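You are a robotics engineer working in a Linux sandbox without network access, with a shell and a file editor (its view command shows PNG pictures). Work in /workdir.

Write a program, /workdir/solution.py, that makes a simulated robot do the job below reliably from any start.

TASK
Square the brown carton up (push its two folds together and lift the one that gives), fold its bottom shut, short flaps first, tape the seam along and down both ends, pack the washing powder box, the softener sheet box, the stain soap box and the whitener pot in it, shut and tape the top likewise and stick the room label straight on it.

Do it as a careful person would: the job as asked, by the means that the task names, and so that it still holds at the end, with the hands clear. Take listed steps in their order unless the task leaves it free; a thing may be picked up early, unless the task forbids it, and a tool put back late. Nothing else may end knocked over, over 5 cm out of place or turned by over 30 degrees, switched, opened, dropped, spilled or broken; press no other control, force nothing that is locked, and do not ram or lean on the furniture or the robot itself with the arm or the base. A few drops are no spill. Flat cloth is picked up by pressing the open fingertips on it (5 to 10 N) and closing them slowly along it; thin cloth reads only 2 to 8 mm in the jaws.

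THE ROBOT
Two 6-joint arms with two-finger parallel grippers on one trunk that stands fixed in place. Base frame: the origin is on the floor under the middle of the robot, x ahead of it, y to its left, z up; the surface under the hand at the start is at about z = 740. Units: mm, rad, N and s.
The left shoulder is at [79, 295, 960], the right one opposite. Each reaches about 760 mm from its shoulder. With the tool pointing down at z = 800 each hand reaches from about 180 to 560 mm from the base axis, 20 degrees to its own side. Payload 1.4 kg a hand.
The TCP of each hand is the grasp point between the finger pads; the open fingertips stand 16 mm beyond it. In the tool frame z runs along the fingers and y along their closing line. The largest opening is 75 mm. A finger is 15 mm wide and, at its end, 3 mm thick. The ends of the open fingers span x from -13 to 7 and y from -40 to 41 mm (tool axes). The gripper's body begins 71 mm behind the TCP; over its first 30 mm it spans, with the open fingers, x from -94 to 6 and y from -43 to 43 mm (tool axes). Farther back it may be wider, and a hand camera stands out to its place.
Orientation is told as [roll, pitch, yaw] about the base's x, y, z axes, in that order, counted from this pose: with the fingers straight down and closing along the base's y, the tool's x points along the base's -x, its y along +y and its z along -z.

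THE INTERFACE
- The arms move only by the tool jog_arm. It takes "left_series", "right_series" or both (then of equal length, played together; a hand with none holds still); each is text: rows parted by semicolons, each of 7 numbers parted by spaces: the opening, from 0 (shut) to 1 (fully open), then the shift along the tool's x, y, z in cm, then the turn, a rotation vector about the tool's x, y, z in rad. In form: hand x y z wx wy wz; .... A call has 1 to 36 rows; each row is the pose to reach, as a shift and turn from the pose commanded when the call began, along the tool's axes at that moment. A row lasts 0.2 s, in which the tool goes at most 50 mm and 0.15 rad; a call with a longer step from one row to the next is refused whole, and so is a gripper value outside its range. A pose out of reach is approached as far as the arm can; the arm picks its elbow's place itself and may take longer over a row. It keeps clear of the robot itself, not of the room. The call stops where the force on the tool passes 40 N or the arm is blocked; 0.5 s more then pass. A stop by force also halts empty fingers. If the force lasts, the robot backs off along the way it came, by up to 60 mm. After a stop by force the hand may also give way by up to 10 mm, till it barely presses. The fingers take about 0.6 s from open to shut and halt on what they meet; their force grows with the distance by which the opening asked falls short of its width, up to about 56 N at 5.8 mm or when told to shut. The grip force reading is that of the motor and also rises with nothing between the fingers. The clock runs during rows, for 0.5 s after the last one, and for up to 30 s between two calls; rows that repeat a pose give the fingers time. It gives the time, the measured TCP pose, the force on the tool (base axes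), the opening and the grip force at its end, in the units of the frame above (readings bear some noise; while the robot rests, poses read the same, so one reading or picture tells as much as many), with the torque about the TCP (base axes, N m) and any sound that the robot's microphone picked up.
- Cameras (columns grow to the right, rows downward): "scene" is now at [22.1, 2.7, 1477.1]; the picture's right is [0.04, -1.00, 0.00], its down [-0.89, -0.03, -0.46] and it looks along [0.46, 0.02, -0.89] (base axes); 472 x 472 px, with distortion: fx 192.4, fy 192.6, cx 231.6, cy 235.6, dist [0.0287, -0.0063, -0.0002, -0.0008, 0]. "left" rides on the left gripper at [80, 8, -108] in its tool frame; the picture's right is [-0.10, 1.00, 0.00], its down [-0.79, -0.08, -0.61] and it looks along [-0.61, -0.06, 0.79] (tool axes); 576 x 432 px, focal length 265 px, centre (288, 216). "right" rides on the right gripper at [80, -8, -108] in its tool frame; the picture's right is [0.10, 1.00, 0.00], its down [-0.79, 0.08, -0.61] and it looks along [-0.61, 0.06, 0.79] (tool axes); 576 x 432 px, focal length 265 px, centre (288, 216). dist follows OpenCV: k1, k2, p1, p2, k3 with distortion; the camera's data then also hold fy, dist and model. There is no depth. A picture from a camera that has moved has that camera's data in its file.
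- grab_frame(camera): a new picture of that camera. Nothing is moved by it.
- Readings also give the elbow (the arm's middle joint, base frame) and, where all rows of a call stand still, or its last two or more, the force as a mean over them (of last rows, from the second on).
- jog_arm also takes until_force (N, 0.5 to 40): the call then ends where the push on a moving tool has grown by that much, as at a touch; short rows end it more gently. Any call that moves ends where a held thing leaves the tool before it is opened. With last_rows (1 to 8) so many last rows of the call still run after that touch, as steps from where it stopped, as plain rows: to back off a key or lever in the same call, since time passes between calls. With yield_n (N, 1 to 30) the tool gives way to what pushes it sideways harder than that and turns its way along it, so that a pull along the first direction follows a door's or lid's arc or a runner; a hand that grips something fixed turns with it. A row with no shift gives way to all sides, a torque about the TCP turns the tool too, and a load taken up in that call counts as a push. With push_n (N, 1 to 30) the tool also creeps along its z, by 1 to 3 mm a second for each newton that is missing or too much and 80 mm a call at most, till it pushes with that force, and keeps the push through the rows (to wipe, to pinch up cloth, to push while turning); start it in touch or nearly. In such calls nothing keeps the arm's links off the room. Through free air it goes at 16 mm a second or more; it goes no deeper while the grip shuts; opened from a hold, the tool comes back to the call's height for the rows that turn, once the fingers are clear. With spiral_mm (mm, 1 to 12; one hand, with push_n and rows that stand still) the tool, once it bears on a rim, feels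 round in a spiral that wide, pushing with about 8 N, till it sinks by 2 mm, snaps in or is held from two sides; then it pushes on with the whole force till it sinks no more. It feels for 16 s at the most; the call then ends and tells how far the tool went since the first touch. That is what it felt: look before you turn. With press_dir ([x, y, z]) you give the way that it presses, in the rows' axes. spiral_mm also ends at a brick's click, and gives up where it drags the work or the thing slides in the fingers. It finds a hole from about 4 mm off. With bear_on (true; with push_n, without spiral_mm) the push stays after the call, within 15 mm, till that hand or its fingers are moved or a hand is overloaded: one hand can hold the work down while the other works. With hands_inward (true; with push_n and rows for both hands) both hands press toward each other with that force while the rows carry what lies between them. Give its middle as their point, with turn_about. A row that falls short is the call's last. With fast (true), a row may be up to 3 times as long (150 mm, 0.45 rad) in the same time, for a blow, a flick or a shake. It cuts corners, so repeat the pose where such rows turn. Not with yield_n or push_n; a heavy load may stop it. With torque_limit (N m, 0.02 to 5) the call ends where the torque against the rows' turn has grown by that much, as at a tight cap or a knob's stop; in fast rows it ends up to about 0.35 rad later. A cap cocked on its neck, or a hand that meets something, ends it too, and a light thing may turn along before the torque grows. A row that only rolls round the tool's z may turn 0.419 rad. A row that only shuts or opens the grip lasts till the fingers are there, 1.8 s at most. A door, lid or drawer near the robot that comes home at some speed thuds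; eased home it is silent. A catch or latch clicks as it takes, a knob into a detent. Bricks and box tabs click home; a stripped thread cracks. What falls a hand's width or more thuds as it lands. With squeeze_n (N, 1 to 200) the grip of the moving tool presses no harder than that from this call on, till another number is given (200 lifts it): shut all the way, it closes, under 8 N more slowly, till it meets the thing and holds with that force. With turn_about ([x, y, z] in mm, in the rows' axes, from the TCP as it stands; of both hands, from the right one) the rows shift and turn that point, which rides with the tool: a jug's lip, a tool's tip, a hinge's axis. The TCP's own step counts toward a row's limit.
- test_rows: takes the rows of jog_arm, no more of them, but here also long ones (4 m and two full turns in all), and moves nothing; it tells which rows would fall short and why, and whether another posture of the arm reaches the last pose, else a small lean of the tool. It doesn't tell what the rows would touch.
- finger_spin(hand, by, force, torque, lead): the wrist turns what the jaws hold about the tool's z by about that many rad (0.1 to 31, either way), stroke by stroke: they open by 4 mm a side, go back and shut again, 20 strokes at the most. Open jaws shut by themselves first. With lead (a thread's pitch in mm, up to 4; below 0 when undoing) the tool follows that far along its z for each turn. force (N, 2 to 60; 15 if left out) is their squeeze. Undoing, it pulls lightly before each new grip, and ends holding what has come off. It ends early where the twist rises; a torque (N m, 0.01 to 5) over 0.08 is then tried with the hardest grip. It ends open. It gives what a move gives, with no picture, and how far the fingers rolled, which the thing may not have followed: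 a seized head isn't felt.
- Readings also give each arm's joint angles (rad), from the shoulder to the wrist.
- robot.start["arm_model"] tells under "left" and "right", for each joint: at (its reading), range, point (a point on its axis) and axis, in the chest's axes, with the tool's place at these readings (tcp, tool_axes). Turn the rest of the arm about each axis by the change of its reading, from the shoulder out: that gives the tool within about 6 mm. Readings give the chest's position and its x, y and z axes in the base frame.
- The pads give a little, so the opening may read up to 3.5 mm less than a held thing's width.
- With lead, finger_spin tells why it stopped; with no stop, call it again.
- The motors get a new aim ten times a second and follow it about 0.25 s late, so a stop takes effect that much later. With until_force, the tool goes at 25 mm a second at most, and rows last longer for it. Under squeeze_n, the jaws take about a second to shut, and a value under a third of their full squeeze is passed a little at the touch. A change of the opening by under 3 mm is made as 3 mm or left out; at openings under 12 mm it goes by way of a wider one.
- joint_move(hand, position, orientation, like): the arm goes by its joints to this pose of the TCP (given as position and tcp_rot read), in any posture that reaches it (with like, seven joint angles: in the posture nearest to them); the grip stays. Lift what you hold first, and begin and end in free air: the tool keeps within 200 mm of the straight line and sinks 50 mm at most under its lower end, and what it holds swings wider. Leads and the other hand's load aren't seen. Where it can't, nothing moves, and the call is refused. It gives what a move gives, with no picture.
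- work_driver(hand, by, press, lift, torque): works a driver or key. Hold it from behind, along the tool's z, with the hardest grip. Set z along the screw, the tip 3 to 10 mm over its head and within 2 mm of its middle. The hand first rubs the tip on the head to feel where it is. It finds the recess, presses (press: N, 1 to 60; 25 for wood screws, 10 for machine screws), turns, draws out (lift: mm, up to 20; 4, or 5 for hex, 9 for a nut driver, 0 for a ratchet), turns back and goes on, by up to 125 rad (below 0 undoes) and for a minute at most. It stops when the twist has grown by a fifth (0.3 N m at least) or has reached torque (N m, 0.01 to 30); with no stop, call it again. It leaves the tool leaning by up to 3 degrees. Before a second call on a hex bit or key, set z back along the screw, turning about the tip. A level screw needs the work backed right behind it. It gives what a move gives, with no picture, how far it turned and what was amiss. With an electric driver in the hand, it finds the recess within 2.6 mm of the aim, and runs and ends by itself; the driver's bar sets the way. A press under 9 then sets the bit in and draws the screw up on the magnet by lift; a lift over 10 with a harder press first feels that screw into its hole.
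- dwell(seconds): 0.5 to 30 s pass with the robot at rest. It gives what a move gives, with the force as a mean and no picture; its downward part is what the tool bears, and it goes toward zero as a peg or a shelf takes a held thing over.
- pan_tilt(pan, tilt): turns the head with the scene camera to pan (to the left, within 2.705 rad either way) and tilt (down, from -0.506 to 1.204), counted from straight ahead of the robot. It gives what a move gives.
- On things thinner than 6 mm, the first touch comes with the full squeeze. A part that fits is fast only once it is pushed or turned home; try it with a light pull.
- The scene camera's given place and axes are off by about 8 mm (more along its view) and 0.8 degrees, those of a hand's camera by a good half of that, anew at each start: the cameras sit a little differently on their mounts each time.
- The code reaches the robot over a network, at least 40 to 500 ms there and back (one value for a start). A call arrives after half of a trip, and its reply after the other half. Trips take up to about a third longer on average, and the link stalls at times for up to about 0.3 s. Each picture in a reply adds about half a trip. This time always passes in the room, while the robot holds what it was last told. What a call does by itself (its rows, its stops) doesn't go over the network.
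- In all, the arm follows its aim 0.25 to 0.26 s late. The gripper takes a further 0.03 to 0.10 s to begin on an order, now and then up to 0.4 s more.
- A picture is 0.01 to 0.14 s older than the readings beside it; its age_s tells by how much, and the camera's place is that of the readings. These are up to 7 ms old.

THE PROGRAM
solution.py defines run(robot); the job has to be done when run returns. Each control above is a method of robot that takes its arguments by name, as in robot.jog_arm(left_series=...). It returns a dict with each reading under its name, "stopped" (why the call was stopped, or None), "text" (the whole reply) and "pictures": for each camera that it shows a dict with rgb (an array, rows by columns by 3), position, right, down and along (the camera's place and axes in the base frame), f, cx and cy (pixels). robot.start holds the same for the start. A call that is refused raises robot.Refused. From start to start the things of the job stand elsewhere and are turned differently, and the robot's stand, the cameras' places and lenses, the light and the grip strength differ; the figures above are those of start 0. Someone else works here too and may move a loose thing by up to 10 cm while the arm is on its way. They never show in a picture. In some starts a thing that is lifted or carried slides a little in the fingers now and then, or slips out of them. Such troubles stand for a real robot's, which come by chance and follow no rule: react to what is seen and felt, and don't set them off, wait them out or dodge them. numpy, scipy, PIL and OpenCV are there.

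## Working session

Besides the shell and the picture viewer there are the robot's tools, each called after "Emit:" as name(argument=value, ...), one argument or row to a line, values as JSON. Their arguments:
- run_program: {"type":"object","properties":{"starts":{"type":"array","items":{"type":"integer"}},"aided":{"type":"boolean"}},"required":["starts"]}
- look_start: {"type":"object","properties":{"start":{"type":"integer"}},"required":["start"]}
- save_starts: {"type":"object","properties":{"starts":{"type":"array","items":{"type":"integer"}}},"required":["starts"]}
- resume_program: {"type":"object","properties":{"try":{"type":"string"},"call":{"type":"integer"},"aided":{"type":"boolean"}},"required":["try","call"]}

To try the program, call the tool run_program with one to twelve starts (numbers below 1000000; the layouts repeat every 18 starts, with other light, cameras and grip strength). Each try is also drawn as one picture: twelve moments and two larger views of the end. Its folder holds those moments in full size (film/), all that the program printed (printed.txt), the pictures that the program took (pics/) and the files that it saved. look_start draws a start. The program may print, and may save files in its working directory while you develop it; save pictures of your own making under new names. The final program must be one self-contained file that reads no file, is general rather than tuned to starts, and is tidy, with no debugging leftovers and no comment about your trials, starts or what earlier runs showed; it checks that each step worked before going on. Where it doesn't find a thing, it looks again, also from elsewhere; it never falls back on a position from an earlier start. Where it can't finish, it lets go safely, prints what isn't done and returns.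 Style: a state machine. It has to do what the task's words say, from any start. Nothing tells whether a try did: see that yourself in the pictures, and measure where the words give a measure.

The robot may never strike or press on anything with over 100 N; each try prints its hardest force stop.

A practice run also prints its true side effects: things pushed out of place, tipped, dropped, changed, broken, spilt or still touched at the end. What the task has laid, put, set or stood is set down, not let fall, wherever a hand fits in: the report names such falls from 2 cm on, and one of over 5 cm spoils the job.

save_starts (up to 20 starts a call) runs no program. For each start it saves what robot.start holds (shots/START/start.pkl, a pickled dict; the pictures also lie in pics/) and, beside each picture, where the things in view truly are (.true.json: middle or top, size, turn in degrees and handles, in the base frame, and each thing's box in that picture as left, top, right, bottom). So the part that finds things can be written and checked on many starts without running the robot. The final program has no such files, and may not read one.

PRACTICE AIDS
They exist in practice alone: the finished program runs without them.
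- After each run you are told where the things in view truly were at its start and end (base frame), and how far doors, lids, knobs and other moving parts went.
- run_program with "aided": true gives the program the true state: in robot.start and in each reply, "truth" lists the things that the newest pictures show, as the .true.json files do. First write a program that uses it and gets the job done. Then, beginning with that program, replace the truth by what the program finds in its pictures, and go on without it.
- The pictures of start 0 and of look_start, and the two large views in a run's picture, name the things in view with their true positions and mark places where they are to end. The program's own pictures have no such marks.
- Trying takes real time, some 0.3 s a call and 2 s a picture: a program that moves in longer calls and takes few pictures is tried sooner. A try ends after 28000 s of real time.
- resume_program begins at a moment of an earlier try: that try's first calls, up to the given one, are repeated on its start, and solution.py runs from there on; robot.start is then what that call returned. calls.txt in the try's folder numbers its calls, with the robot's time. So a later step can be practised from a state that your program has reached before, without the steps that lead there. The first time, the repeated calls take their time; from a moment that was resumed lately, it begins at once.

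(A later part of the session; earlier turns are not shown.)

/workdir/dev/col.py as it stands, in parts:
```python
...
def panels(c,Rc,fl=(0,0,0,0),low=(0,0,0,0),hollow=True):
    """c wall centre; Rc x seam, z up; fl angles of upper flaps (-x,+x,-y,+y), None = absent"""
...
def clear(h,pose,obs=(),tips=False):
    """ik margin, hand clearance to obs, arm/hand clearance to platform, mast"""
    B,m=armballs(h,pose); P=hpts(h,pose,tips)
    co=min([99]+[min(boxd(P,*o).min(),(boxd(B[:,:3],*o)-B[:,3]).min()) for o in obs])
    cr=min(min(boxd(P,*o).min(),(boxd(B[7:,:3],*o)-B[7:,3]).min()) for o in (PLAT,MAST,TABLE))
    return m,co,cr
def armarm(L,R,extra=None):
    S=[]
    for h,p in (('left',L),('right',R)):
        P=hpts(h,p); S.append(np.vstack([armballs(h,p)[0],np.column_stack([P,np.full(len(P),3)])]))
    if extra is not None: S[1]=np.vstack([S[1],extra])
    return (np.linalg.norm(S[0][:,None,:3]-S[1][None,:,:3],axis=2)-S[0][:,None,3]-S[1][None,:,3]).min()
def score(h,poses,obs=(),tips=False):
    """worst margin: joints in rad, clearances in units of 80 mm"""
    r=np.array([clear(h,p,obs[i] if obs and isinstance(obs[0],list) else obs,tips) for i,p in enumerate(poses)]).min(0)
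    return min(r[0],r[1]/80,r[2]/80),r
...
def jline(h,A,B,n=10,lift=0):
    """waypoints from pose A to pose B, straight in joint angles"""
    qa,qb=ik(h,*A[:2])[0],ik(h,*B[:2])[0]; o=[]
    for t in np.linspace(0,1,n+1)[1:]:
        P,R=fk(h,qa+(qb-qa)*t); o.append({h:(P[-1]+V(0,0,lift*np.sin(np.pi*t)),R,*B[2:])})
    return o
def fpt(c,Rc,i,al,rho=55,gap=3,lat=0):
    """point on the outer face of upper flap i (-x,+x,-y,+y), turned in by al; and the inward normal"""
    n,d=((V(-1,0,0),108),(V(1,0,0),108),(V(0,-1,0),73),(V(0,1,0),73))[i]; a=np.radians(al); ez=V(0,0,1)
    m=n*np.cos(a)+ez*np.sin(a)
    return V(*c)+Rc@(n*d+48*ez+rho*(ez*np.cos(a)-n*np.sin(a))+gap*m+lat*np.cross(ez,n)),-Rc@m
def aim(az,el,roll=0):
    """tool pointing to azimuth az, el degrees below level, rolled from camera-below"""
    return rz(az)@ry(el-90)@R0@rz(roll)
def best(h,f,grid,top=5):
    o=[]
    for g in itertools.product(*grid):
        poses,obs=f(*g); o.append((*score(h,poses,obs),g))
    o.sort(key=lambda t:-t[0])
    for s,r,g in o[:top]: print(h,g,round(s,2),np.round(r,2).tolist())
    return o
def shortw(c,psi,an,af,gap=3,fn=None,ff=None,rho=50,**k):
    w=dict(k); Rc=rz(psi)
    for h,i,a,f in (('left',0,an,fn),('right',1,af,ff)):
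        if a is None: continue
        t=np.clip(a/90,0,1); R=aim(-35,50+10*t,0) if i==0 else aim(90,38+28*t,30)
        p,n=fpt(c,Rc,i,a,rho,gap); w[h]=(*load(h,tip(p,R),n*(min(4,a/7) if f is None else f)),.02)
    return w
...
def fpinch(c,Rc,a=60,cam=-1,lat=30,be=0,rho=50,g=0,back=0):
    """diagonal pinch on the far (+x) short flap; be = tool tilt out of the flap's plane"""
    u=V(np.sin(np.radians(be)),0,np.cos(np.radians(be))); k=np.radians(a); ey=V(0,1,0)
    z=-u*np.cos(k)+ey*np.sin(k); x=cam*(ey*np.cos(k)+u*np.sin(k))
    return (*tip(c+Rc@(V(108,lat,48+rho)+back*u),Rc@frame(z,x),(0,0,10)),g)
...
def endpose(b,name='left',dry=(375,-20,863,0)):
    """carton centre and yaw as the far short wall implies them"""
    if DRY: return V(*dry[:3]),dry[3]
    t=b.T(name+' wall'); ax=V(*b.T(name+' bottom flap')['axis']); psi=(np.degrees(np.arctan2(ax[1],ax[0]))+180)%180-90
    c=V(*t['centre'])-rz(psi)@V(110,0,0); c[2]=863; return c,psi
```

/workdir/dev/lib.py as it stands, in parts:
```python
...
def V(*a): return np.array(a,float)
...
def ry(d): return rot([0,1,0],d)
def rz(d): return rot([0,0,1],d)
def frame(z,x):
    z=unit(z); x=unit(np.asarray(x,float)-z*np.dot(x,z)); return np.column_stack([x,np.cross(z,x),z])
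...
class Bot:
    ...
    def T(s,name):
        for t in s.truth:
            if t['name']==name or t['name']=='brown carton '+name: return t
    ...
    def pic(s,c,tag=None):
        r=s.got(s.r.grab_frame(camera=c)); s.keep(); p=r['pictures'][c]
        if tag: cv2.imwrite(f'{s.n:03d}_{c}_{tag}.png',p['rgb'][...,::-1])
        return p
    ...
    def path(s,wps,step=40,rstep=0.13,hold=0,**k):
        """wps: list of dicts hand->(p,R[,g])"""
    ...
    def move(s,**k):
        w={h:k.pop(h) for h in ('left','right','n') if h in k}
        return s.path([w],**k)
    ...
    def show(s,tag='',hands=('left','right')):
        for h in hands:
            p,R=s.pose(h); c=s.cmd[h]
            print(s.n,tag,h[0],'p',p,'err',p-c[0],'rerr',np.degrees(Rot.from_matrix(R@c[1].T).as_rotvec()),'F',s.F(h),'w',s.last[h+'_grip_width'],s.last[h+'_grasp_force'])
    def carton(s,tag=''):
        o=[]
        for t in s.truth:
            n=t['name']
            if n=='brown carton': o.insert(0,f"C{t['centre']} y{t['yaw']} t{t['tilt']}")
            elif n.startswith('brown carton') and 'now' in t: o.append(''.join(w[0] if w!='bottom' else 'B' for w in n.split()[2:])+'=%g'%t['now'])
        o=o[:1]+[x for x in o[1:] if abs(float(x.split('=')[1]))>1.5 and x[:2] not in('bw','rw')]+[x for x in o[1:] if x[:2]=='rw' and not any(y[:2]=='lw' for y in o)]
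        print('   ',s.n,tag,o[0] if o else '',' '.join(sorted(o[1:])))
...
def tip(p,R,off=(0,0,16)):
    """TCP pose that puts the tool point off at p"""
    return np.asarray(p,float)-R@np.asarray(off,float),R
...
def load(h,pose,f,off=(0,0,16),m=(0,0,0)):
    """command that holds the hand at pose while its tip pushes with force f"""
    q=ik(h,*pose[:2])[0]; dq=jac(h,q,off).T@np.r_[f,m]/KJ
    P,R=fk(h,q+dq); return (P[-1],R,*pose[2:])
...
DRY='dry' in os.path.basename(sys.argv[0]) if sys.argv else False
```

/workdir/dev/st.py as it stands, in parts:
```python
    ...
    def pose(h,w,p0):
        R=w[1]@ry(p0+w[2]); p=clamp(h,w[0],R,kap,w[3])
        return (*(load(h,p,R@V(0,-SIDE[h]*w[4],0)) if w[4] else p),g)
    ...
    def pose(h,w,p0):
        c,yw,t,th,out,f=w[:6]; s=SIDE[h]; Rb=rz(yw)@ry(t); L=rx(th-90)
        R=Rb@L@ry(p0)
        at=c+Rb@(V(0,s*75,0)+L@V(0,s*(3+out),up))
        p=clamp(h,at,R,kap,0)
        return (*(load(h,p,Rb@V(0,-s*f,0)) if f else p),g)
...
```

Emit:
resume_program(
  try="044_start0",
  call=37,
  aided=true,
)

```text
start 0: the program ran to its end; ended at 88 s after 11 calls; force stops 0; side effects: kit carton right top is still touched; kit carton front bottom is still touched; picture: runs/045_start0/film.png
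truly, at the start (base frame, mm): brown carton middle [308.0, -19.0, 742.0], turned -90.0 degrees; washing powder box middle [401.0, 391.0, 760.0], turned 145.0 degrees; brown carton inside top [266.0, -19.0, 818.0], turned -90.0 degrees; softener sheet box middle [352.0, 321.0, 757.0], turned 145.0 degrees; stain soap box middle [335.0, 222.0, 757.0], turned 145.0 degrees; whitener pot middle [264.0, 271.0, 764.0], turned 145.0 degrees; room label middle [550.0, -365.0, 815.0], turned -108.0 degrees; brown carton left bottom flap middle [226.0, 17.0, 748.0], turned to 0.0 degrees (shut 90.0, open 0.0); brown carton left wall middle [308.0, 16.0, 748.0], turned to 2.0 degrees (shut 90.0, open 0.0); brown carton front bottom flap middle [222.0, -18.0, 742.0], turned to 0.0 degrees (shut 90.0, open 0.0); brown carton left top flap middle [391.0, 16.0, 748.0], turned to 0.0 degrees (shut 90.0, open 0.0); brown carton front top flap middle [395.0, -19.0, 742.0], turned to 0.0 degrees (shut 90.0, open 0.0); brown carton back bottom flap middle [221.0, -168.0, 751.0], turned to 0.0 degrees (shut 90.0, open 0.0); brown carton back wall middle [307.0, -169.0, 751.0], turned to 178.0 degrees (shut 90.0, open 0.0); goods tray middle [350.0, 319.0, 746.0], turned 145.0 degrees; brown carton back top flap middle [394.0, -169.0, 751.0], turned to 0.0 degrees (shut 90.0, open 0.0)
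truly, at the end (base frame, mm): brown carton middle [264.0, 0.0, 889.0], turned -121.0 degrees; washing powder box middle [401.0, 391.0, 760.0], turned 145.0 degrees; softener sheet box middle [352.0, 321.0, 757.0], turned 145.0 degrees; stain soap box middle [335.0, 222.0, 757.0], turned 145.0 degrees; whitener pot middle [264.0, 271.0, 764.0], turned 145.0 degrees; brown carton left bottom flap middle [376.0, 15.0, 926.0], turned to -23.5 degrees (shut 90.0, open 0.0); brown carton front bottom flap middle [299.0, -5.0, 967.0], turned to -1.5 degrees (shut 90.0, open 0.0); brown carton left wall middle [329.0, 18.0, 860.0], turned to 38.9 degrees (shut 90.0, open 0.0); brown carton back bottom flap middle [316.0, -156.0, 950.0], turned to -0.3 degrees (shut 90.0, open 0.0); brown carton left top flap middle [295.0, 23.0, 785.0], turned to -0.2 degrees (shut 90.0, open 0.0); brown carton back wall middle [280.0, -151.0, 872.0], turned to 141.1 degrees (shut 90.0, open 0.0); brown carton front top flap middle [229.0, 5.0, 810.0], turned to 1.2 degrees (shut 90.0, open 0.0); brown carton right bottom flap middle [250.0, -174.0, 975.0], turned to 1.0 degrees (shut 90.0, open 0.0); brown carton right wall middle [216.0, -169.0, 900.0], turned to 38.9 degrees (shut 90.0, open 0.0); brown carton back top flap middle [245.0, -145.0, 793.0], turned to 0.6 degrees (shut 90.0, open 0.0); carton leaflet middle [679.0, 12.0, 873.0], turned -93.0 degrees
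truly, parts that move: brown carton left bottom flap turns from 90 (shut) to 0 (open) degrees: 0 at the start, -27.9 to 10.1 on the way, -23.5 at the end; brown carton left wall turns from 90 (shut) to 0 (open) degrees: 2 at the start, 2 to 96.4 on the way, 38.9 at the end; brown carton front bottom flap turns from 90 (shut) to 0 (open) degrees: 0 at the start, -5.2 to 0 on the way, -1.5 at the end; brown carton left top flap turns from 90 (shut) to 0 (open) degrees: 0 at the start, -2.3 to 0 on the way, -0.2 at the end; brown carton front top flap turns from 90 (shut) to 0 (open) degrees: 0 at the start, 0 to 5.8 on the way, 1.2 at the end; brown carton back bottom flap turns from 90 (shut) to 0 (open) degrees: 0 at the start, -0.3 to 0 on the way, -0.3 at the end; brown carton back wall turns from 90 (shut) to 0 (open) degrees: 178 at the start, 83.6 to 178 on the way, 141.1 at the end; brown carton back top flap turns from 90 (shut) to 0 (open) degrees: 0 at the start, -0.2 to 0.6 on the way, 0.6 at the end
    38  C[399.0, 10.0, 864.0] y-137.0 t90 fBf=-4.5 lBf=10.1 lw=51.3
38  r p [474.6  14.8 971.7] err [11.6  3.   9. ] rerr [ 2.1 -2.9  1. ] F [10.8  1.9  4. ] w 2.6 55.9
    39  C[389.0, 8.0, 864.0] y-136.0 t90 lw=52
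[369.7  -3.1 863. ] 6.340191745909905
40  r p [ 486.2   10.3 1009.6] err [-1.3 -2.6  7. ] rerr [-0.6 -0.   1.2] F [0.  0.4 3.6] w 0.7 0.1
    41  C[389.0, 8.0, 864.0] y-136.0 t90 lw=52
41  r p [482.3   7.7 985.3] err [ 8.2  4.5 31.7] rerr [ 2.5 -3.8  0.6] F [1.1 0.2 6.2] w 0.7 0.1
    43  C[387.0, 11.0, 864.0] y-136.0 t90 fBf=-2.7 ftf=3.9 lBf=7.6 lw=51.7
(array([367.6,  -0.1, 863. ]), np.float64(5.767888897914133))
43  r p [467.3   9.3 983.6] err [35.7 19.1 57.7] rerr [  7.3 -10.3  -0.4] F [8.  3.6 6.9] w 0.7 0.1
    44  C[380.0, 14.0, 864.0] y-138.0 t90 fBf=-5.2 ftf=5 lBf=9.7 lw=45.3
(array([351.1,  16.5, 863. ]), np.float64(-2.862405226111761))
44  r p [449.    9.  982.5] err [50.3 25.4 71.1] rerr [ 10.  -14.9  -2. ] F [ 1.2 -1.3  6.4] w 0.7 0.0
    45  C[378.0, 15.0, 864.0] y-138.0 t90 ftf=5.8 lBf=-3.1 ltf=-2.3 lw=42
(array([345.7,  24.1, 863. ]), np.float64(-6.340191745909905))
45  r p [461.3  10.  983.8] err [58.2 22.4 84.2] rerr [  8.9 -18.7  -2. ] F [-2.5 -5.1 12.5] w 0.7 0.1
    46  C[286.0, 5.0, 882.0] y-117.0 t125 lBf=-27.9 lw=34
(array([226. ,  25.1, 863. ]), np.float64(-0.5729386976834832))
46  r p [451.7   1.9 889. ] err [20.2  8.  14.6] rerr [ 2.1 -4.6 -0.3] F [2.5 0.8 1.6] w 0.7 0.1
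    48  C[264.0, 0.0, 888.0] y-121.0 t112 lBf=-23.5 lw=38.9
(array([272. , -75.5, 880. ]), np.float64(6.048506661000616))
```

```bash
cd /workdir
cat > tmp/s2.py <<'E'
import sys; sys.path.insert(0,'/workdir/dev')
from col import *
for h in ('right','left'):
  s=-SIDE[h]
  def f(a,cam,lat,be,psi,yB):
    P=[];O=[]
    for th in (92,110,125,138):
        t=np.radians(th); c=V(410,yB,0)+rz(psi)@V(0,-75+220*np.cos(t),742+220*np.sin(t)-110-(12 if th>95 else 0))
        P.append(fpinch(c,rz(psi)@ry(-90),a*s,cam,lat*s,be,48))
    return P,()
  best(h,f,[(40,55,65),(1,-1),(20,40),(15,25,35),(-15,0,15,30),(20,60)],10)
E
python tmp/s2.py
```

```text
right (40, 1, 40, 35, 30, 60) 0.45 [0.45, 99.0, 100.92]
right (40, 1, 20, 35, 30, 60) 0.43 [0.43, 99.0, 100.92]
right (40, 1, 40, 35, 30, 20) 0.42 [0.42, 99.0, 100.92]
right (40, 1, 20, 35, 30, 20) 0.42 [0.42, 99.0, 100.92]
right (40, 1, 20, 35, 15, 20) 0.41 [0.41, 99.0, 95.97]
right (40, 1, 40, 35, 15, 20) 0.4 [0.4, 99.0, 92.18]
right (40, 1, 20, 35, 15, 60) 0.36 [0.36, 99.0, 95.97]
right (40, 1, 40, 25, 30, 60) 0.35 [0.35, 99.0, 96.93]
right (55, 1, 40, 35, 15, 60) 0.33 [0.33, 99.0, 82.47]
right (40, 1, 20, 25, 30, 60) 0.33 [0.33, 99.0, 96.93]
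left (55, 1, 40, 35, 30, 60) 0.99 [0.99, 99.0, 116.87]
left (40, 1, 40, 35, 15, 60) 0.93 [0.93, 99.0, 78.09]
left (40, 1, 20, 35, 15, 20) 0.91 [0.91, 99.0, 75.29]
left (55, 1, 20, 35, 30, 60) 0.91 [0.91, 99.0, 109.76]
left (55, 1, 40, 35, 15, 20) 0.9 [0.9, 99.0, 73.88]
left (55, 1, 40, 25, 30, 60) 0.9 [0.9, 99.0, 93.58]
left (40, 1, 20, 35, 15, 60) 0.89 [0.89, 99.0, 75.29]
left (65, 1, 40, 35, 30, 20) 0.87 [0.87, 99.0, 104.5]
left (65, 1, 20, 35, 30, 20) 0.87 [0.87, 99.0, 100.32]
left (55, 1, 20, 25, 30, 60) 0.86 [0.86, 99.0, 85.84]
```

```bash
cd /workdir && cat > tmp/s3.py <<'E'
import sys; sys.path.insert(0,'/workdir/dev')
from col import *
def epinch(c,Rc,s,p,cam,lat,rho=50):
    k=np.radians(p); u=V(0,0,1); ex=V(1,0,0)
    z=-u*np.cos(k)-ex*np.sin(k); x=cam*(-ex*np.cos(k)+u*np.sin(k))
    return (*tip(c+Rc@(V(lat,s*73,48+rho)),Rc@frame(z,x),(0,0,10)),0.04)
for h in ('right','left'):
  for s in (1,-1):
    o=[]
    for p,cam,lat in itertools.product((10,20,30,40,50),(1,-1),(-60,-20,20,50)):
        a=max((score(h,[epinch(V(415,-30,852),rz(ps)@ry(-90),s,p,cam,lat)])[0],ps) for ps in (-20,0,20))
        for sl in (0,15,30):
            e=max((score(h,[epinch(V(cx,-20,863),rz(ps),s,p-sl,cam,lat)])[0],ps,cx) for ps in (-40,-20,0,20,40) for cx in (340,380))
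            o.append((round(min(a[0],e[0]),2),sl,p,cam,lat,np.round(a,2).tolist(),np.round(e,2).tolist()))
    for sl in (0,15,30):
        for r in sorted([x for x in o if x[1]==sl],key=lambda t:-t[0])[:2]: print(h,s,r)
E
python tmp/s3.py
```

```text
right 1 (np.float64(-0.16), 0, 20, 1, -60, [-0.07, -20.0], [-0.16, -40.0, 340.0])
right 1 (np.float64(-0.17), 0, 30, 1, -60, [0.29, -20.0], [-0.17, -40.0, 340.0])
right 1 (np.float64(0.02), 15, 10, 1, 20, [0.15, -20.0], [0.02, 40.0, 340.0])
right 1 (np.float64(-0.02), 15, 10, 1, -20, [-0.02, -20.0], [0.17, 40.0, 340.0])
right 1 (np.float64(0.3), 30, 20, 1, -20, [0.31, -20.0], [0.3, 40.0, 340.0])
right 1 (np.float64(0.19), 30, 20, 1, 20, [0.31, -20.0], [0.19, 40.0, 340.0])
right -1 (np.float64(0.18), 0, 40, 1, -60, [0.28, 20.0], [0.18, -40.0, 340.0])
right -1 (np.float64(0.15), 0, 30, 1, -60, [0.15, 20.0], [0.22, -40.0, 340.0])
right -1 (np.float64(0.23), 15, 40, 1, -60, [0.28, 20.0], [0.23, -40.0, 340.0])
right -1 (np.float64(0.2), 15, 50, 1, -60, [0.41, 20.0], [0.2, -40.0, 340.0])
right -1 (np.float64(0.25), 30, 40, 1, -60, [0.28, 20.0], [0.25, -40.0, 340.0])
right -1 (np.float64(0.24), 30, 50, 1, -60, [0.41, 20.0], [0.24, -40.0, 340.0])
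left 1 (np.float64(0.24), 0, 30, 1, -60, [0.29, -20.0], [0.24, 40.0, 340.0])
left 1 (np.float64(0.22), 0, 40, 1, -60, [0.38, -20.0], [0.22, 40.0, 340.0])
left 1 (np.float64(0.25), 15, 40, 1, -60, [0.38, -20.0], [0.25, 40.0, 340.0])
left 1 (np.float64(0.24), 15, 30, 1, -60, [0.29, -20.0], [0.24, 40.0, 340.0])
left 1 (np.float64(0.25), 30, 20, 1, 20, [0.25, -20.0], [0.27, 0.0, 340.0])
left 1 (np.float64(0.25), 30, 50, 1, -60, [0.41, -20.0], [0.25, 40.0, 340.0])
left -1 (np.float64(-0.28), 0, 30, 1, -60, [0.29, 20.0], [-0.28, 40.0, 340.0])
left -1 (np.float64(-0.29), 0, 20, 1, -60, [-0.07, 20.0], [-0.29, 40.0, 340.0])
left -1 (np.float64(-0.1), 15, 20, 1, -60, [-0.07, 20.0], [-0.1, -40.0, 340.0])
left -1 (np.float64(-0.21), 15, 10, 1, 20, [0.0, 0.0], [-0.21, -40.0, 340.0])
left -1 (np.float64(0.21), 30, 20, 1, -20, [0.23, 20.0], [0.21, -40.0, 340.0])
left -1 (np.float64(0.05), 30, 30, 1, -60, [0.29, 20.0], [0.05, -40.0, 340.0])
```

```bash
cd /workdir && cat >> dev/col.py <<'E'
def epinch(c,Rc,s,p,lat,rho=50,g=0,cam=1,half=73):
    """pinch on the long flap at side s, tool turned by p in the flap's plane"""
    k=np.radians(p); u=V(0,0,1); ex=V(1,0,0)
    z=-u*np.cos(k)-ex*np.sin(k); x=cam*(-ex*np.cos(k)+u*np.sin(k))
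    return (*tip(c+Rc@(V(lat,s*half,48+rho)),Rc@frame(z,x),(0,0,10)),g)
E
cat > tmp/s3.py <<'E'
import sys; sys.path.insert(0,'/workdir/dev')
from col import *
for h,s in (('left',1),('right',-1)):
  for lat in (-50,-20,10,40):
    print(h,'lat',lat)
    for ps in (-15,0,15):
        print('  start psi',ps,[ (p,round(min(score(h,[epinch(V(415,-30,852),rz(ps)@ry(-90),s,p,lat,r)])[0] for r in (50,100)),2)) for p in (10,20,30,40,50)])
    for ps,cx in ((-15,360),(0,360),(15,360),(30*s,360),(0,390)):
        print('  end',ps,cx,[ (p+90,round(score(h,[epinch(V(cx,-20,873),rz(ps),s,p,lat)])[0],2)) for p in (-20,-10,0,10,20,30)])
E
python tmp/s3.py | sed 's/np.float64//g'
```

```text
left lat -50
  start psi -15 [(10, (-0.63)), (20, (-0.37)), (30, (-0.4)), (40, (-0.38)), (50, (-0.35))]
  start psi 0 [(10, (-0.63)), (20, (-0.72)), (30, (-0.75)), (40, (-0.73)), (50, (-0.7))]
  start psi 15 [(10, (-0.8)), (20, (-0.89)), (30, (-0.92)), (40, (-0.9)), (50, (-0.72))]
  end -15 360 [(70, (0.51)), (80, (0.3)), (90, (0.08)), (100, (-0.16)), (110, (-0.46)), (120, (-0.69))]
  end 0 360 [(70, (0.43)), (80, (0.28)), (90, (0.11)), (100, (-0.06)), (110, (-0.25)), (120, (-0.48))]
  end 15 360 [(70, (0.32)), (80, (0.23)), (90, (0.14)), (100, (0.03)), (110, (-0.09)), (120, (-0.23))]
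  end 30 360 [(70, (0.18)), (80, (0.17)), (90, (0.15)), (100, (0.11)), (110, (0.06)), (120, (-0.01))]
  end 0 390 [(70, (0.43)), (80, (0.25)), (90, (0.06)), (100, (-0.15)), (110, (-0.43)), (120, (-0.66))]
left lat -20
  start psi -15 [(10, (-0.28)), (20, (-0.37)), (30, (-0.4)), (40, (-0.38)), (50, (-0.35))]
  start psi 0 [(10, (-0.62)), (20, (-0.72)), (30, (-0.72)), (40, (-0.72)), (50, (-0.38))]
  start psi 15 [(10, (-0.8)), (20, (-0.89)), (30, (-0.9)), (40, (-0.72)), (50, (-0.42))]
  end -15 360 [(70, (0.49)), (80, (0.25)), (90, (-0.0)), (100, (-0.34)), (110, (-0.57)), (120, (-0.72))]
  end 0 360 [(70, (0.43)), (80, (0.25)), (90, (0.06)), (100, (-0.15)), (110, (-0.43)), (120, (-0.66))]
  end 15 360 [(70, (0.33)), (80, (0.22)), (90, (0.1)), (100, (-0.03)), (110, (-0.18)), (120, (-0.34))]
  end 30 360 [(70, (0.21)), (80, (0.18)), (90, (0.13)), (100, (0.07)), (110, (0.0)), (120, (-0.08))]
  end 0 390 [(70, (0.42)), (80, (0.21)), (90, (-0.02)), (100, (-0.33)), (110, (-0.55)), (120, (-0.65))]
left lat 10
  start psi -15 [(10, (-0.28)), (20, (-0.37)), (30, (-0.38)), (40, (-0.34)), (50, (-0.02))]
  start psi 0 [(10, (-0.62)), (20, (-0.72)), (30, (-0.7)), (40, (-0.36)), (50, (-0.05))]
  start psi 15 [(10, (-0.8)), (20, (-0.84)), (30, (-0.71)), (40, (-0.36)), (50, (-0.05))]
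  end -15 360 [(70, (0.45)), (80, (0.19)), (90, (-0.15)), (100, (-0.44)), (110, (-0.79)), (120, (-1.17))]
  end 0 360 [(70, (0.42)), (80, (0.21)), (90, (-0.02)), (100, (-0.33)), (110, (-0.55)), (120, (-0.65))]
  end 15 360 [(70, (0.34)), (80, (0.2)), (90, (0.06)), (100, (-0.1)), (110, (-0.3)), (120, (-0.62))]
  end 30 360 [(70, (0.23)), (80, (0.18)), (90, (0.11)), (100, (0.03)), (110, (-0.06)), (120, (-0.17))]
  end 0 390 [(70, (0.39)), (80, (0.15)), (90, (-0.16)), (100, (-0.43)), (110, (-0.71)), (120, (-1.06))]
left lat 40
  start psi -15 [(10, (-0.28)), (20, (-0.34)), (30, (-0.34)), (40, (0.02)), (50, (0.33))]
  start psi 0 [(10, (-0.62)), (20, (-0.6)), (30, (-0.34)), (40, (0.02)), (50, (0.33))]
  start psi 15 [(10, (-0.72)), (20, (-0.7)), (30, (-0.34)), (40, (0.02)), (50, (0.33))]
  end -15 360 [(70, (0.4)), (80, (0.08)), (90, (-0.31)), (100, (-0.77)), (110, (-1.23)), (120, (-1.62))]
  end 0 360 [(70, (0.39)), (80, (0.15)), (90, (-0.16)), (100, (-0.43)), (110, (-0.71)), (120, (-1.06))]
  end 15 360 [(70, (0.34)), (80, (0.17)), (90, (-0.0)), (100, (-0.22)), (110, (-0.52)), (120, (-0.61))]
  end 30 360 [(70, (0.25)), (80, (0.17)), (90, (0.08)), (100, (-0.02)), (110, (-0.14)), (120, (-0.27))]
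  end 0 390 [(70, (0.34)), (80, (0.04)), (90, (-0.31)), (100, (-0.7)), (110, (-1.12)), (120, (-1.48))]
right lat -50
  start psi -15 [(10, (-0.8)), (20, (-0.89)), (30, (-0.92)), (40, (-0.9)), (50, (-0.72))]
  start psi 0 [(10, (-0.63)), (20, (-0.72)), (30, (-0.75)), (40, (-0.73)), (50, (-0.7))]
  start psi 15 [(10, (-0.99)), (20, (-0.37)), (30, (-0.4)), (40, (-0.38)), (50, (-0.35))]
  end -15 360 [(70, (0.37)), (80, (0.27)), (90, (0.17)), (100, (0.06)), (110, (-0.06)), (120, (-0.19))]
  end 0 360 [(70, (0.47)), (80, (0.32)), (90, (0.16)), (100, (-0.01)), (110, (-0.18)), (120, (-0.37))]
  end 15 360 [(70, (0.53)), (80, (0.33)), (90, (0.13)), (100, (-0.08)), (110, (-0.31)), (120, (-0.62))]
  end -30 360 [(70, (0.24)), (80, (0.22)), (90, (0.18)), (100, (0.13)), (110, (0.07)), (120, (-0.01))]
  end 0 390 [(70, (0.47)), (80, (0.3)), (90, (0.11)), (100, (-0.08)), (110, (-0.3)), (120, (-0.58))]
right lat -20
  start psi -15 [(10, (-0.8)), (20, (-0.89)), (30, (-0.9)), (40, (-0.72)), (50, (-0.42))]
  start psi 0 [(10, (-0.62)), (20, (-0.72)), (30, (-0.72)), (40, (-0.72)), (50, (-0.38))]
  start psi 15 [(10, (-0.8)), (20, (-0.37)), (30, (-0.4)), (40, (-0.38)), (50, (-0.35))]
  end -15 360 [(70, (0.39)), (80, (0.27)), (90, (0.15)), (100, (0.01)), (110, (-0.13)), (120, (-0.29))]
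  end 0 360 [(70, (0.47)), (80, (0.3)), (90, (0.11)), (100, (-0.08)), (110, (-0.3)), (120, (-0.58))]
  end 15 360 [(70, (0.52)), (80, (0.3)), (90, (0.07)), (100, (-0.19)), (110, (-0.6)), (120, (-0.7))]
  end -30 360 [(70, (0.27)), (80, (0.22)), (90, (0.17)), (100, (0.1)), (110, (0.02)), (120, (-0.08))]
  end 0 390 [(70, (0.47)), (80, (0.27)), (90, (0.05)), (100, (-0.19)), (110, (-0.57)), (120, (-0.67))]
right lat 10
  start psi -15 [(10, (-0.8)), (20, (-0.84)), (30, (-0.71)), (40, (-0.36)), (50, (-0.05))]
  start psi 0 [(10, (-0.62)), (20, (-0.72)), (30, (-0.7)), (40, (-0.36)), (50, (-0.05))]
  start psi 15 [(10, (-0.34)), (20, (-0.37)), (30, (-0.38)), (40, (-0.34)), (50, (-0.02))]
  end -15 360 [(70, (0.4)), (80, (0.26)), (90, (0.11)), (100, (-0.05)), (110, (-0.22)), (120, (-0.43))]
  end 0 360 [(70, (0.47)), (80, (0.27)), (90, (0.05)), (100, (-0.19)), (110, (-0.57)), (120, (-0.67))]
  end 15 360 [(70, (0.5)), (80, (0.25)), (90, (-0.02)), (100, (-0.47)), (110, (-0.57)), (120, (-0.86))]
  end -30 360 [(70, (0.29)), (80, (0.23)), (90, (0.15)), (100, (0.06)), (110, (-0.04)), (120, (-0.15))]
  end 0 390 [(70, (0.45)), (80, (0.22)), (90, (-0.04)), (100, (-0.46)), (110, (-0.56)), (120, (-0.8))]
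right lat 40
  start psi -15 [(10, (-0.72)), (20, (-0.7)), (30, (-0.34)), (40, (0.02)), (50, (0.33))]
  start psi 0 [(10, (-0.62)), (20, (-0.6)), (30, (-0.34)), (40, (0.02)), (50, (0.33))]
  start psi 15 [(10, (-0.28)), (20, (-0.34)), (30, (-0.34)), (40, (0.02)), (50, (0.33))]
  end -15 360 [(70, (0.4)), (80, (0.23)), (90, (0.06)), (100, (-0.14)), (110, (-0.38)), (120, (-0.64))]
  end 0 360 [(70, (0.45)), (80, (0.22)), (90, (-0.04)), (100, (-0.46)), (110, (-0.56)), (120, (-0.8))]
  end 15 360 [(70, (0.46)), (80, (0.17)), (90, (-0.22)), (100, (-0.47)), (110, (-0.92)), (120, (-1.31))]
  end -30 360 [(70, (0.31)), (80, (0.22)), (90, (0.12)), (100, (0.01)), (110, (-0.11)), (120, (-0.25))]
  end 0 390 [(70, (0.41)), (80, (0.15)), (90, (-0.24)), (100, (-0.44)), (110, (-0.86)), (120, (-1.23))]
```

```bash
cd /workdir
cat >> dev/col.py <<'E'
def nearpose(b,dry=(375,-20,863,0),name='right'):
    if DRY: return V(*dry[:3]),dry[3]
    t=b.T(name+' wall'); ax=V(*b.T(name+' bottom flap')['axis']); psi=(np.degrees(np.arctan2(ax[1],ax[0]))+180)%180-90
    c=V(*t['centre'])+rz(psi)@V(110,0,0); c[2]=863; return c,psi
def tipnow(b,h,off=(0,0,16)):
    p,R=b.pose(h); return p+R@V(*off)
E
cat > solution.py <<'E'
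import sys; sys.path.insert(0,'/workdir/dev')
from col import *
def run(robot):
    b=Bot(robot,res=(44,36)); Z=V(0,0,1)
    P=lambda c: fpinch(V(*c),np.eye(3),55,-1,20,0,48)
    b.path([dict(right=P((375,40,890)))],hold=1); b.carton(); b.show(hands=['right'])
    b.path([dict(right=P((375,40,858)),n=4)],hold=1); b.carton(); b.show(hands=['right'])
    for y in (0,-40,-80):
        b.path([dict(right=P((385,y,858)),n=4)],hold=1); b.carton(); b.show(hands=['right']); print(endpose(b),nearpose(b))
    b.pic('scene')
E
python dev/dry.py
```

```text
(array([375., -20., 863.]), 0) (array([375., -20., 863.]), 0)
(array([375., -20., 863.]), 0) (array([375., -20., 863.]), 0)
(array([375., -20., 863.]), 0) (array([375., -20., 863.]), 0)
dry ok, 8 s
```

Emit:
resume_program(
  try="044_start0",
  call=36,
  aided=true,
)

```text
start 0: the program crashed; ended at 73 s after 5 calls; force stops 0; side effects: kit carton left bottom is still touched; picture: runs/046_start0/film.png
truly, at the start (base frame, mm): brown carton middle [308.0, -19.0, 742.0], turned -90.0 degrees; washing powder box middle [401.0, 391.0, 760.0], turned 145.0 degrees; brown carton inside top [266.0, -19.0, 818.0], turned -90.0 degrees; softener sheet box middle [352.0, 321.0, 757.0], turned 145.0 degrees; stain soap box middle [335.0, 222.0, 757.0], turned 145.0 degrees; whitener pot middle [264.0, 271.0, 764.0], turned 145.0 degrees; room label middle [550.0, -365.0, 815.0], turned -108.0 degrees; brown carton left bottom flap middle [226.0, 17.0, 748.0], turned to 0.0 degrees (shut 90.0, open 0.0); brown carton left wall middle [308.0, 16.0, 748.0], turned to 2.0 degrees (shut 90.0, open 0.0); brown carton front bottom flap middle [222.0, -18.0, 742.0], turned to 0.0 degrees (shut 90.0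, open 0.0); brown carton left top flap middle [391.0, 16.0, 748.0], turned to 0.0 degrees (shut 90.0, open 0.0); brown carton front top flap middle [395.0, -19.0, 742.0], turned to 0.0 degrees (shut 90.0, open 0.0); brown carton back bottom flap middle [221.0, -168.0, 751.0], turned to 0.0 degrees (shut 90.0, open 0.0); brown carton back wall middle [307.0, -169.0, 751.0], turned to 178.0 degrees (shut 90.0, open 0.0); goods tray middle [350.0, 319.0, 746.0], turned 145.0 degrees; brown carton back top flap middle [394.0, -169.0, 751.0], turned to 0.0 degrees (shut 90.0, open 0.0)
truly, at the end (base frame, mm): brown carton middle [413.0, -36.0, 864.0], turned -152.0 degrees; washing powder box middle [401.0, 391.0, 760.0], turned 145.0 degrees; brown carton inside top [449.0, -104.0, 906.0], turned -152.0 degrees; softener sheet box middle [352.0, 321.0, 757.0], turned 145.0 degrees; stain soap box middle [335.0, 222.0, 757.0], turned 145.0 degrees; whitener pot middle [264.0, 271.0, 764.0], turned 145.0 degrees; room label middle [550.0, -365.0, 815.0], turned -108.0 degrees; brown carton left bottom flap middle [511.0, -62.0, 946.0], turned to 10.3 degrees (shut 90.0, open 0.0); brown carton front bottom flap middle [412.0, -35.0, 950.0], turned to -1.9 degrees (shut 90.0, open 0.0); brown carton left wall middle [518.0, -61.0, 864.0], turned to 65.9 degrees (shut 90.0, open 0.0); brown carton back bottom flap middle [424.0, -189.0, 950.0], turned to -0.0 degrees (shut 90.0, open 0.0); brown carton back wall middle [424.0, -189.0, 864.0], turned to 114.1 degrees (shut 90.0, open 0.0); brown carton left top flap middle [518.0, -61.0, 782.0], turned to 0.0 degrees (shut 90.0, open 0.0); brown carton right bottom flap middle [320.0, -164.0, 946.0], turned to 1.0 degrees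 (shut 90.0, open 0.0); brown carton front top flap middle [413.0, -36.0, 778.0], turned to 0.3 degrees (shut 90.0, open 0.0); carton leaflet middle [679.0, 12.0, 873.0], turned -93.0 degrees
truly, parts that move: brown carton left bottom flap turns from 90 (shut) to 0 (open) degrees: 0 at the start, -12.5 to 10.3 on the way, 10.3 at the end; brown carton left wall turns from 90 (shut) to 0 (open) degrees: 2 at the start, 2 to 96.4 on the way, 65.9 at the end; brown carton front bottom flap turns from 90 (shut) to 0 (open) degrees: 0 at the start, -4 to 0 on the way, -1.9 at the end; brown carton left top flap turns from 90 (shut) to 0 (open) degrees: 0 at the start, 0 to 0 on the way, 0 at the end; brown carton front top flap turns from 90 (shut) to 0 (open) degrees: 0 at the start, 0 to 0.3 on the way, 0.3 at the end; brown carton back bottom flap turns from 90 (shut) to 0 (open) degrees: 0 at the start, 0 to 0 on the way, -0 at the end; brown carton back wall turns from 90 (shut) to 0 (open) degrees: 178 at the start, 83.6 to 178 on the way, 114.1 at the end; brown carton back top flap turns from 90 (shut) to 0 (open) degrees: 0 at the start, 0 to 0 on the way, -0 at the end
    37  C[421.0, 43.0, 876.0] y-131.0 t82 lw=46.2
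37  r p [482.2  53.5 999. ] err [-0.8  1.7  7.3] rerr [ 1.3 -2.2  1.5] F [-10.7  -5.2  -4.1] w 2.6 56.1
    38  C[430.0, 45.0, 871.0] y-129.0 t87 fBf=-2.7 lBf=6.2 lw=43.5
38  r p [490.2  57.5 984.9] err [ 7.2  5.7 25.2] rerr [ 2.4 -4.3  1.1] F [5.3 1.7 6.2] w 2.6 55.4
    39  C[434.0, 21.0, 867.0] y-138.0 t89 fBf=-4 lBf=9.2 lw=50.9
39  r p [507.7  22.3 976.9] err [14.7 10.5 17.2] rerr [ 2.  -4.4 -0.1] F [6.1 3.6 3.2] w 2.6 56.2
(array([413.1,  12.5, 863. ]), np.float64(2.862405226111747)) (array([ 466.9, -124.5,  863. ]), np.float64(2.8624052261117754))
    40  C[420.0, -8.0, 864.0] y-144.0 t90 fBf=-3.3 lBf=10 lw=58
40  r p [505.3 -16.4 971.4] err [12.3 11.8 11.7] rerr [ 2.1 -3.   0.3] F [9.7 4.  5. ] w 2.6 55.9
(array([408.2, -26.6, 863. ]), np.float64(3.433630362450515)) (array([ 444.8, -142.4,  863. ]), np.float64(3.433630362450515))
    41  C[413.0, -36.0, 864.0] y-152.0 t90 fBf=-1.9 lBf=10.3 lw=65.9
41  r p [504.5 -57.1 971.5] err [11.5 11.1 11.8] rerr [ 2.3 -3.1  0.4] F [8.  3.9 4.2] w 2.6 55.8
Traceback (most recent call last):
  File "solution.py", line 9, in run
    b.path([dict(right=P((385,y,858)),n=4)],hold=1); b.carton(); b.show(hands=['right']); print(endpose(b),nearpose(b))
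                                                                                                           ~~~~~~~~^^^
  File "/workdir/dev/col.py", line 139, in nearpose
    c=V(*t['centre'])+rz(psi)@V(110,0,0); c[2]=863; return c,psi
         ~^^^^^^^^^^
TypeError: 'NoneType' object is not subscriptable
```

```bash
cd /workdir
cat >> dev/col.py <<'E'
def pfold(c,Rc,al,a=55,lat=20,rho=48,g=0,back=0):
    """diagonal pinch on the far short flap, turned in by al"""
    H=c+Rc@V(108,0,48); Q=Rc@ry(-al); k=np.radians(a); u=V(0,0,1); ey=V(0,1,0)
    R=Q@frame(-u*np.cos(k)+ey*np.sin(k),-(ey*np.cos(k)+u*np.sin(k)))
    return (*tip(H+Q@V(0,lat,rho),R,(0,0,10+back)),g)
E
cat > tmp/s4.py <<'E'
import sys; sys.path.insert(0,'/workdir/dev')
from col import *
c=V(370,-20,863); I=np.eye(3)
for a in (45,55,65):
  for lat in (10,25,40):
    print(a,lat,[(al,np.round(clear('right',pfold(c,I,al,a,lat),panels(c,I,(0,None,0,0)),True)[:2],2).tolist()) for al in (0,30,45,55,65)])
E
python tmp/s4.py
```

```text
45 10 [(0, [0.55, 32.76]), (30, [1.01, 9.37]), (45, [0.85, 0.27]), (55, [0.69, 0.27]), (65, [0.56, -23.09])]
45 25 [(0, [0.56, 34.56]), (30, [1.04, 17.91]), (45, [0.89, 15.27]), (55, [0.73, 5.55]), (65, [0.6, -24.02])]
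45 40 [(0, [0.56, 19.56]), (30, [1.06, 19.56]), (45, [0.92, 11.44]), (55, [0.77, -0.33]), (65, [0.65, -17.4])]
55 10 [(0, [0.68, 18.65]), (30, [0.9, 0.92]), (45, [0.79, 0.92]), (55, [0.65, 0.92]), (65, [0.54, -3.66])]
55 25 [(0, [0.69, 28.09]), (30, [0.93, 3.63]), (45, [0.82, 3.63]), (55, [0.68, -0.38]), (65, [0.57, -18.52])]
55 40 [(0, [0.71, 20.63]), (30, [0.96, 16.4]), (45, [0.86, 10.79]), (55, [0.72, -4.72]), (65, [0.61, -32.08])]
65 10 [(0, [0.51, 6.69]), (30, [0.7, 2.54]), (45, [0.76, 1.0]), (55, [0.64, 1.0]), (65, [0.51, -1.72])]
65 25 [(0, [0.53, 11.73]), (30, [0.73, 1.14]), (45, [0.79, 1.14]), (55, [0.67, -1.22]), (65, [0.51, -1.22])]
65 40 [(0, [0.55, 17.51]), (30, [0.76, 9.86]), (45, [0.82, 3.91]), (55, [0.7, -5.77]), (65, [0.52, -11.81])]
```

```bash
cd /workdir && cat > solution.py <<'E'
import sys; sys.path.insert(0,'/workdir/dev')
from col import *
def run(robot):
    b=Bot(robot,res=(39,26)); Z=V(0,0,1); I=np.eye(3); a=47; lat=25; be=26
    c=V(407,-56,853); Rc=ry(-90); b.obs=panels(c,Rc,(0,None,0,0))
    P=lambda back,g,dy=0: fpinch(c+V(0,dy,6),Rc,a,-1,lat,be,46,g,back)
    b.move(right=(b.cmd['right'][0]+V(0,-60,60),None)); A=P(70,.8,-60)
    b.path(jline('right',b.cmd['right'],(A[0]+V(40,-90,40),A[1],.8)))
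    b.path([dict(right=A),dict(right=P(60,.8)),dict(right=P(0,.8),step=15)],hold=1); b.carton()
    b.path([dict(right=P(0,0),n=6)],hold=2); b.carton(); b.show(hands=['right'])
    p,RL=b.pose('left'); b.path([dict(left=(p+V(0,0,8),RL),n=4),dict(left=(p+V(0,25,40),RL),n=4),dict(left=(p+V(0,200,40),RL))],hold=1); b.carton()
    c1=V(365,-10,861); b.obs=()
    def S(t,up=0):
        return dict(right=fpinch(c+(c1-c)*t+V(0,40*t,0)*(up>0)+Z*(35*np.sin(np.pi*t)**.6+up),ry(-90+90*t),a,-1,lat,be*max(0,1-3*t)+8*min(1,3*t),46))
    b.path([S(t,30) for t in np.arange(1,13)/12],hold=1); b.carton()
    b.path([S(1,-8)|dict(n=6)],hold=2); b.carton(); b.show(hands=['right'])
    c,psi=endpose(b,dry=(365,-10,863,0)); print(c,psi); Rc=rz(psi)
    RL=aim(-45,55,0); L=lambda x,y,z,**k: dict(k,left=(*tip(c+Rc@V(x,y,z),RL),.02))
    b.obs=panels(c,Rc)
    b.path(jline('left',b.cmd['left'],L(-20,60,190)['left']))
    b.path([L(15,-30,170),L(15,-30,85,n=4)]); b.carton(); b.obs=()
    b.path([L(-50,85,85,step=20)],hold=2); b.carton(); b.show()
    c,psi=endpose(b,dry=(365,-10,863,0)); print(c,psi); Rc=rz(psi)
    b.path([dict(right=pfold(c+Z*-4,Rc,al,a,lat,46)) for al in range(0,50,5)],hold=2); b.carton(); b.show(); b.pic('scene')
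    b.path([L(-50,40,85,n=2),L(-50,30,170,n=3),L(-150,30,170),L(-160,20,110)]); b.carton()
    c,psi=nearpose(b,(365,-10,863,0)); print(c,psi)
    for a0,a1 in ((-15,45),(45,90),(90,130)):
        b.path([shortw(c,psi,x,None,fn=np.clip(x/5,0,7)) for x in range(a0+5,a1+1,5)],hold=2); b.carton(); print(nearpose(b),tipnow(b,'left'))
    b.show(); b.pic('scene')
E
python dev/dry.py
```

```text
  line [11] l ik 0.65 obs -1@4/14 room 134
  line [15] r ik 0.00 obs 99@0/22 room 123
[365. -10. 863.] 0
  line [21] l ik 0.57 obs 3@6/7 room 147; arms 12
[365. -10. 863.] 0
  line [25] arms -4
[365. -10. 863.] 0
  line [28] arms 0
(array([375., -20., 863.]), 0) [303.4   2.3 938.6]
  line [28] arms 0
(array([375., -20., 863.]), 0) [291.1   8.9 888.9]
  line [28] arms -2
(array([375., -20., 863.]), 0) [260.1  10.6 854.8]
dry ok, 43 s
```

```bash
cd /workdir && cat > tmp/s5.py <<'E'
import sys; sys.path.insert(0,'/workdir/dev')
from col import *
c=V(365,-10,863); I=np.eye(3); R0_=pfold(c,I,0,47,25,46); R1=pfold(c,I,42,47,25,46)
o=[]
for az,el,ro in itertools.product(range(-100,21,20),(45,55,65,75),range(-90,91,30)):
    R=aim(az,el,ro); A=(*tip(c+V(15,-30,85),R),.02); B=(*tip(c+V(-50,60,90),R),.02); C=(*tip(c+V(-50,85,85),R),.02)
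    s=min(score('left',[A,B],panels(c,I))[0],score('left',[C])[0]); aa=min(armarm(A,R0_),armarm(B,R1))
    o.append((round(min(s,aa/80),2),round(s,2),round(aa),az,el,ro))
for r in sorted(o)[::-1][:8]: print(r)
o=[]
for az,el,ro,de in itertools.product(range(-100,21,20),(35,45,55,65),range(-90,91,30),(0,15,30)):
    P=[];O=[]
    for al in (0,45,90,122):
        P.append((*tip(fpt(c,I,0,al,52,3 if al else 20)[0],aim(az,el+de*min(1,al/90),ro)),.02)); O.append(panels(c,I,(al if al<100 else 130,42,0,0)))
    s=score('left',P,O)[0]; aa=min(armarm(p,R1) for p in P)
    o.append((round(min(s,aa/80),2),round(s,2),round(aa),az,el,ro,de))
for r in sorted(o)[::-1][:12]: print(r)
E
python tmp/s5.py | sed 's/np.float64//g'
```

```text
((0.06), (0.06), 12, 20, 45, 0)
((0.05), (0.05), 23, -60, 45, 30)
((0.04), (0.04), 13, 20, 55, 0)
((0.03), (0.04), 3, 20, 45, 30)
((0.03), (0.03), 5, -80, 55, 0)
((0.02), (0.03), 2, -60, 75, -30)
((0.02), (0.02), 28, -40, 45, 60)
((0.02), (0.02), 25, 20, 45, -30)
((0.09), (0.09), 13, -40, 55, 60, 0)
((0.09), (0.09), 11, 0, 45, 90, 15)
((0.09), (0.09), 7, -60, 45, 60, 30)
((0.08), (0.08), 10, -40, 65, 90, 15)
((0.08), (0.08), 8, -20, 45, 90, 30)
((0.07), (0.12), 6, -40, 45, 60, 15)
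((0.06), (0.06), 11, -40, 45, 90, 30)
((0.06), (0.06), 6, -60, 65, 90, 15)
((0.05), (0.11), 4, -40, 55, 90, 30)
((0.05), (0.05), 20, -40, 35, 60, 15)
((0.05), (0.05), 9, -80, 45, 60, 30)
((0.05), (0.05), 6, 0, 55, 90, 0)
```

```bash
cd /workdir
cat > solution.py <<'E'
import sys; sys.path.insert(0,'/workdir/dev')
from col import *
def run(robot):
    b=Bot(robot,res=(44,33)); Z=V(0,0,1); I=np.eye(3); a=55; lat=20; be=22
    c=V(407,-56,853); c1=V(365,-50,861)
    def S(t,up=0):
        return dict(right=fpinch(c+(c1-c)*t+V(0,40*t,0)*(up>0)+Z*(35*np.sin(np.pi*t)**.6+up),ry(-90+90*t),a,-1,lat,be*max(0,1-3*t)+8*min(1,3*t),46))
    b.path([S(t,30) for t in np.arange(1,13)/12],hold=1); b.carton(); b.show(hands=['right'])
    b.path([S(1,-8)|dict(n=6)],hold=2); b.carton(); b.show(hands=['right'])
    c,psi=endpose(b,dry=(365,-50,863,0)); print(c,psi); Rc=rz(psi)
    RL=aim(-60,50,30); L=lambda x,y,z,**k: dict(k,left=(*tip(c+Rc@V(x,y,z),RL),.02))
    b.obs=panels(c,Rc)
    b.path(jline('left',b.cmd['left'],L(-20,60,190)['left']))
    b.path([L(0,-40,170),L(0,-40,95,n=4)]); b.carton(); b.obs=()
    b.path([L(-60,105,95,step=20)],hold=2); b.carton(); b.show()
    b.path([L(-50,30,95,n=5),L(-50,30,170,n=3),L(-150,30,170),L(-160,20,110)]); b.carton()
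    c,psi=nearpose(b,(365,-50,863,0)); print(c,psi); b.pic('scene')
    def N(x):
        p,n=fpt(c,rz(psi),0,x,52,3); return dict(left=(*load('left',tip(p,aim(-40,45+15*np.clip(x/90,0,1),30)),n*np.clip(x/5,0,7)),.02))
    for a0,a1 in ((-15,30),(30,60),(60,90),(90,125)):
        b.path([N(x) for x in range(a0+5,a1+1,5)],hold=2); b.carton(); print(nearpose(b),tipnow(b,'left'))
        if a1==60: b.show(); b.move(right=(*b.pose('right'),.5),n=3)
    b.show(); b.pic('scene')
E
python dev/dry.py
```

```text
[365. -50. 863.] 0
[365. -50. 863.] 0
(array([375., -20., 863.]), 0) [296.8 -39.5 953.8]
(array([375., -20., 863.]), 0) [303.7 -33.5 919.9]
(array([375., -20., 863.]), 0) [293.4 -31.7 886.5]
(array([375., -20., 863.]), 0) [267.2 -31.  854.6]
dry ok, 31 s
```

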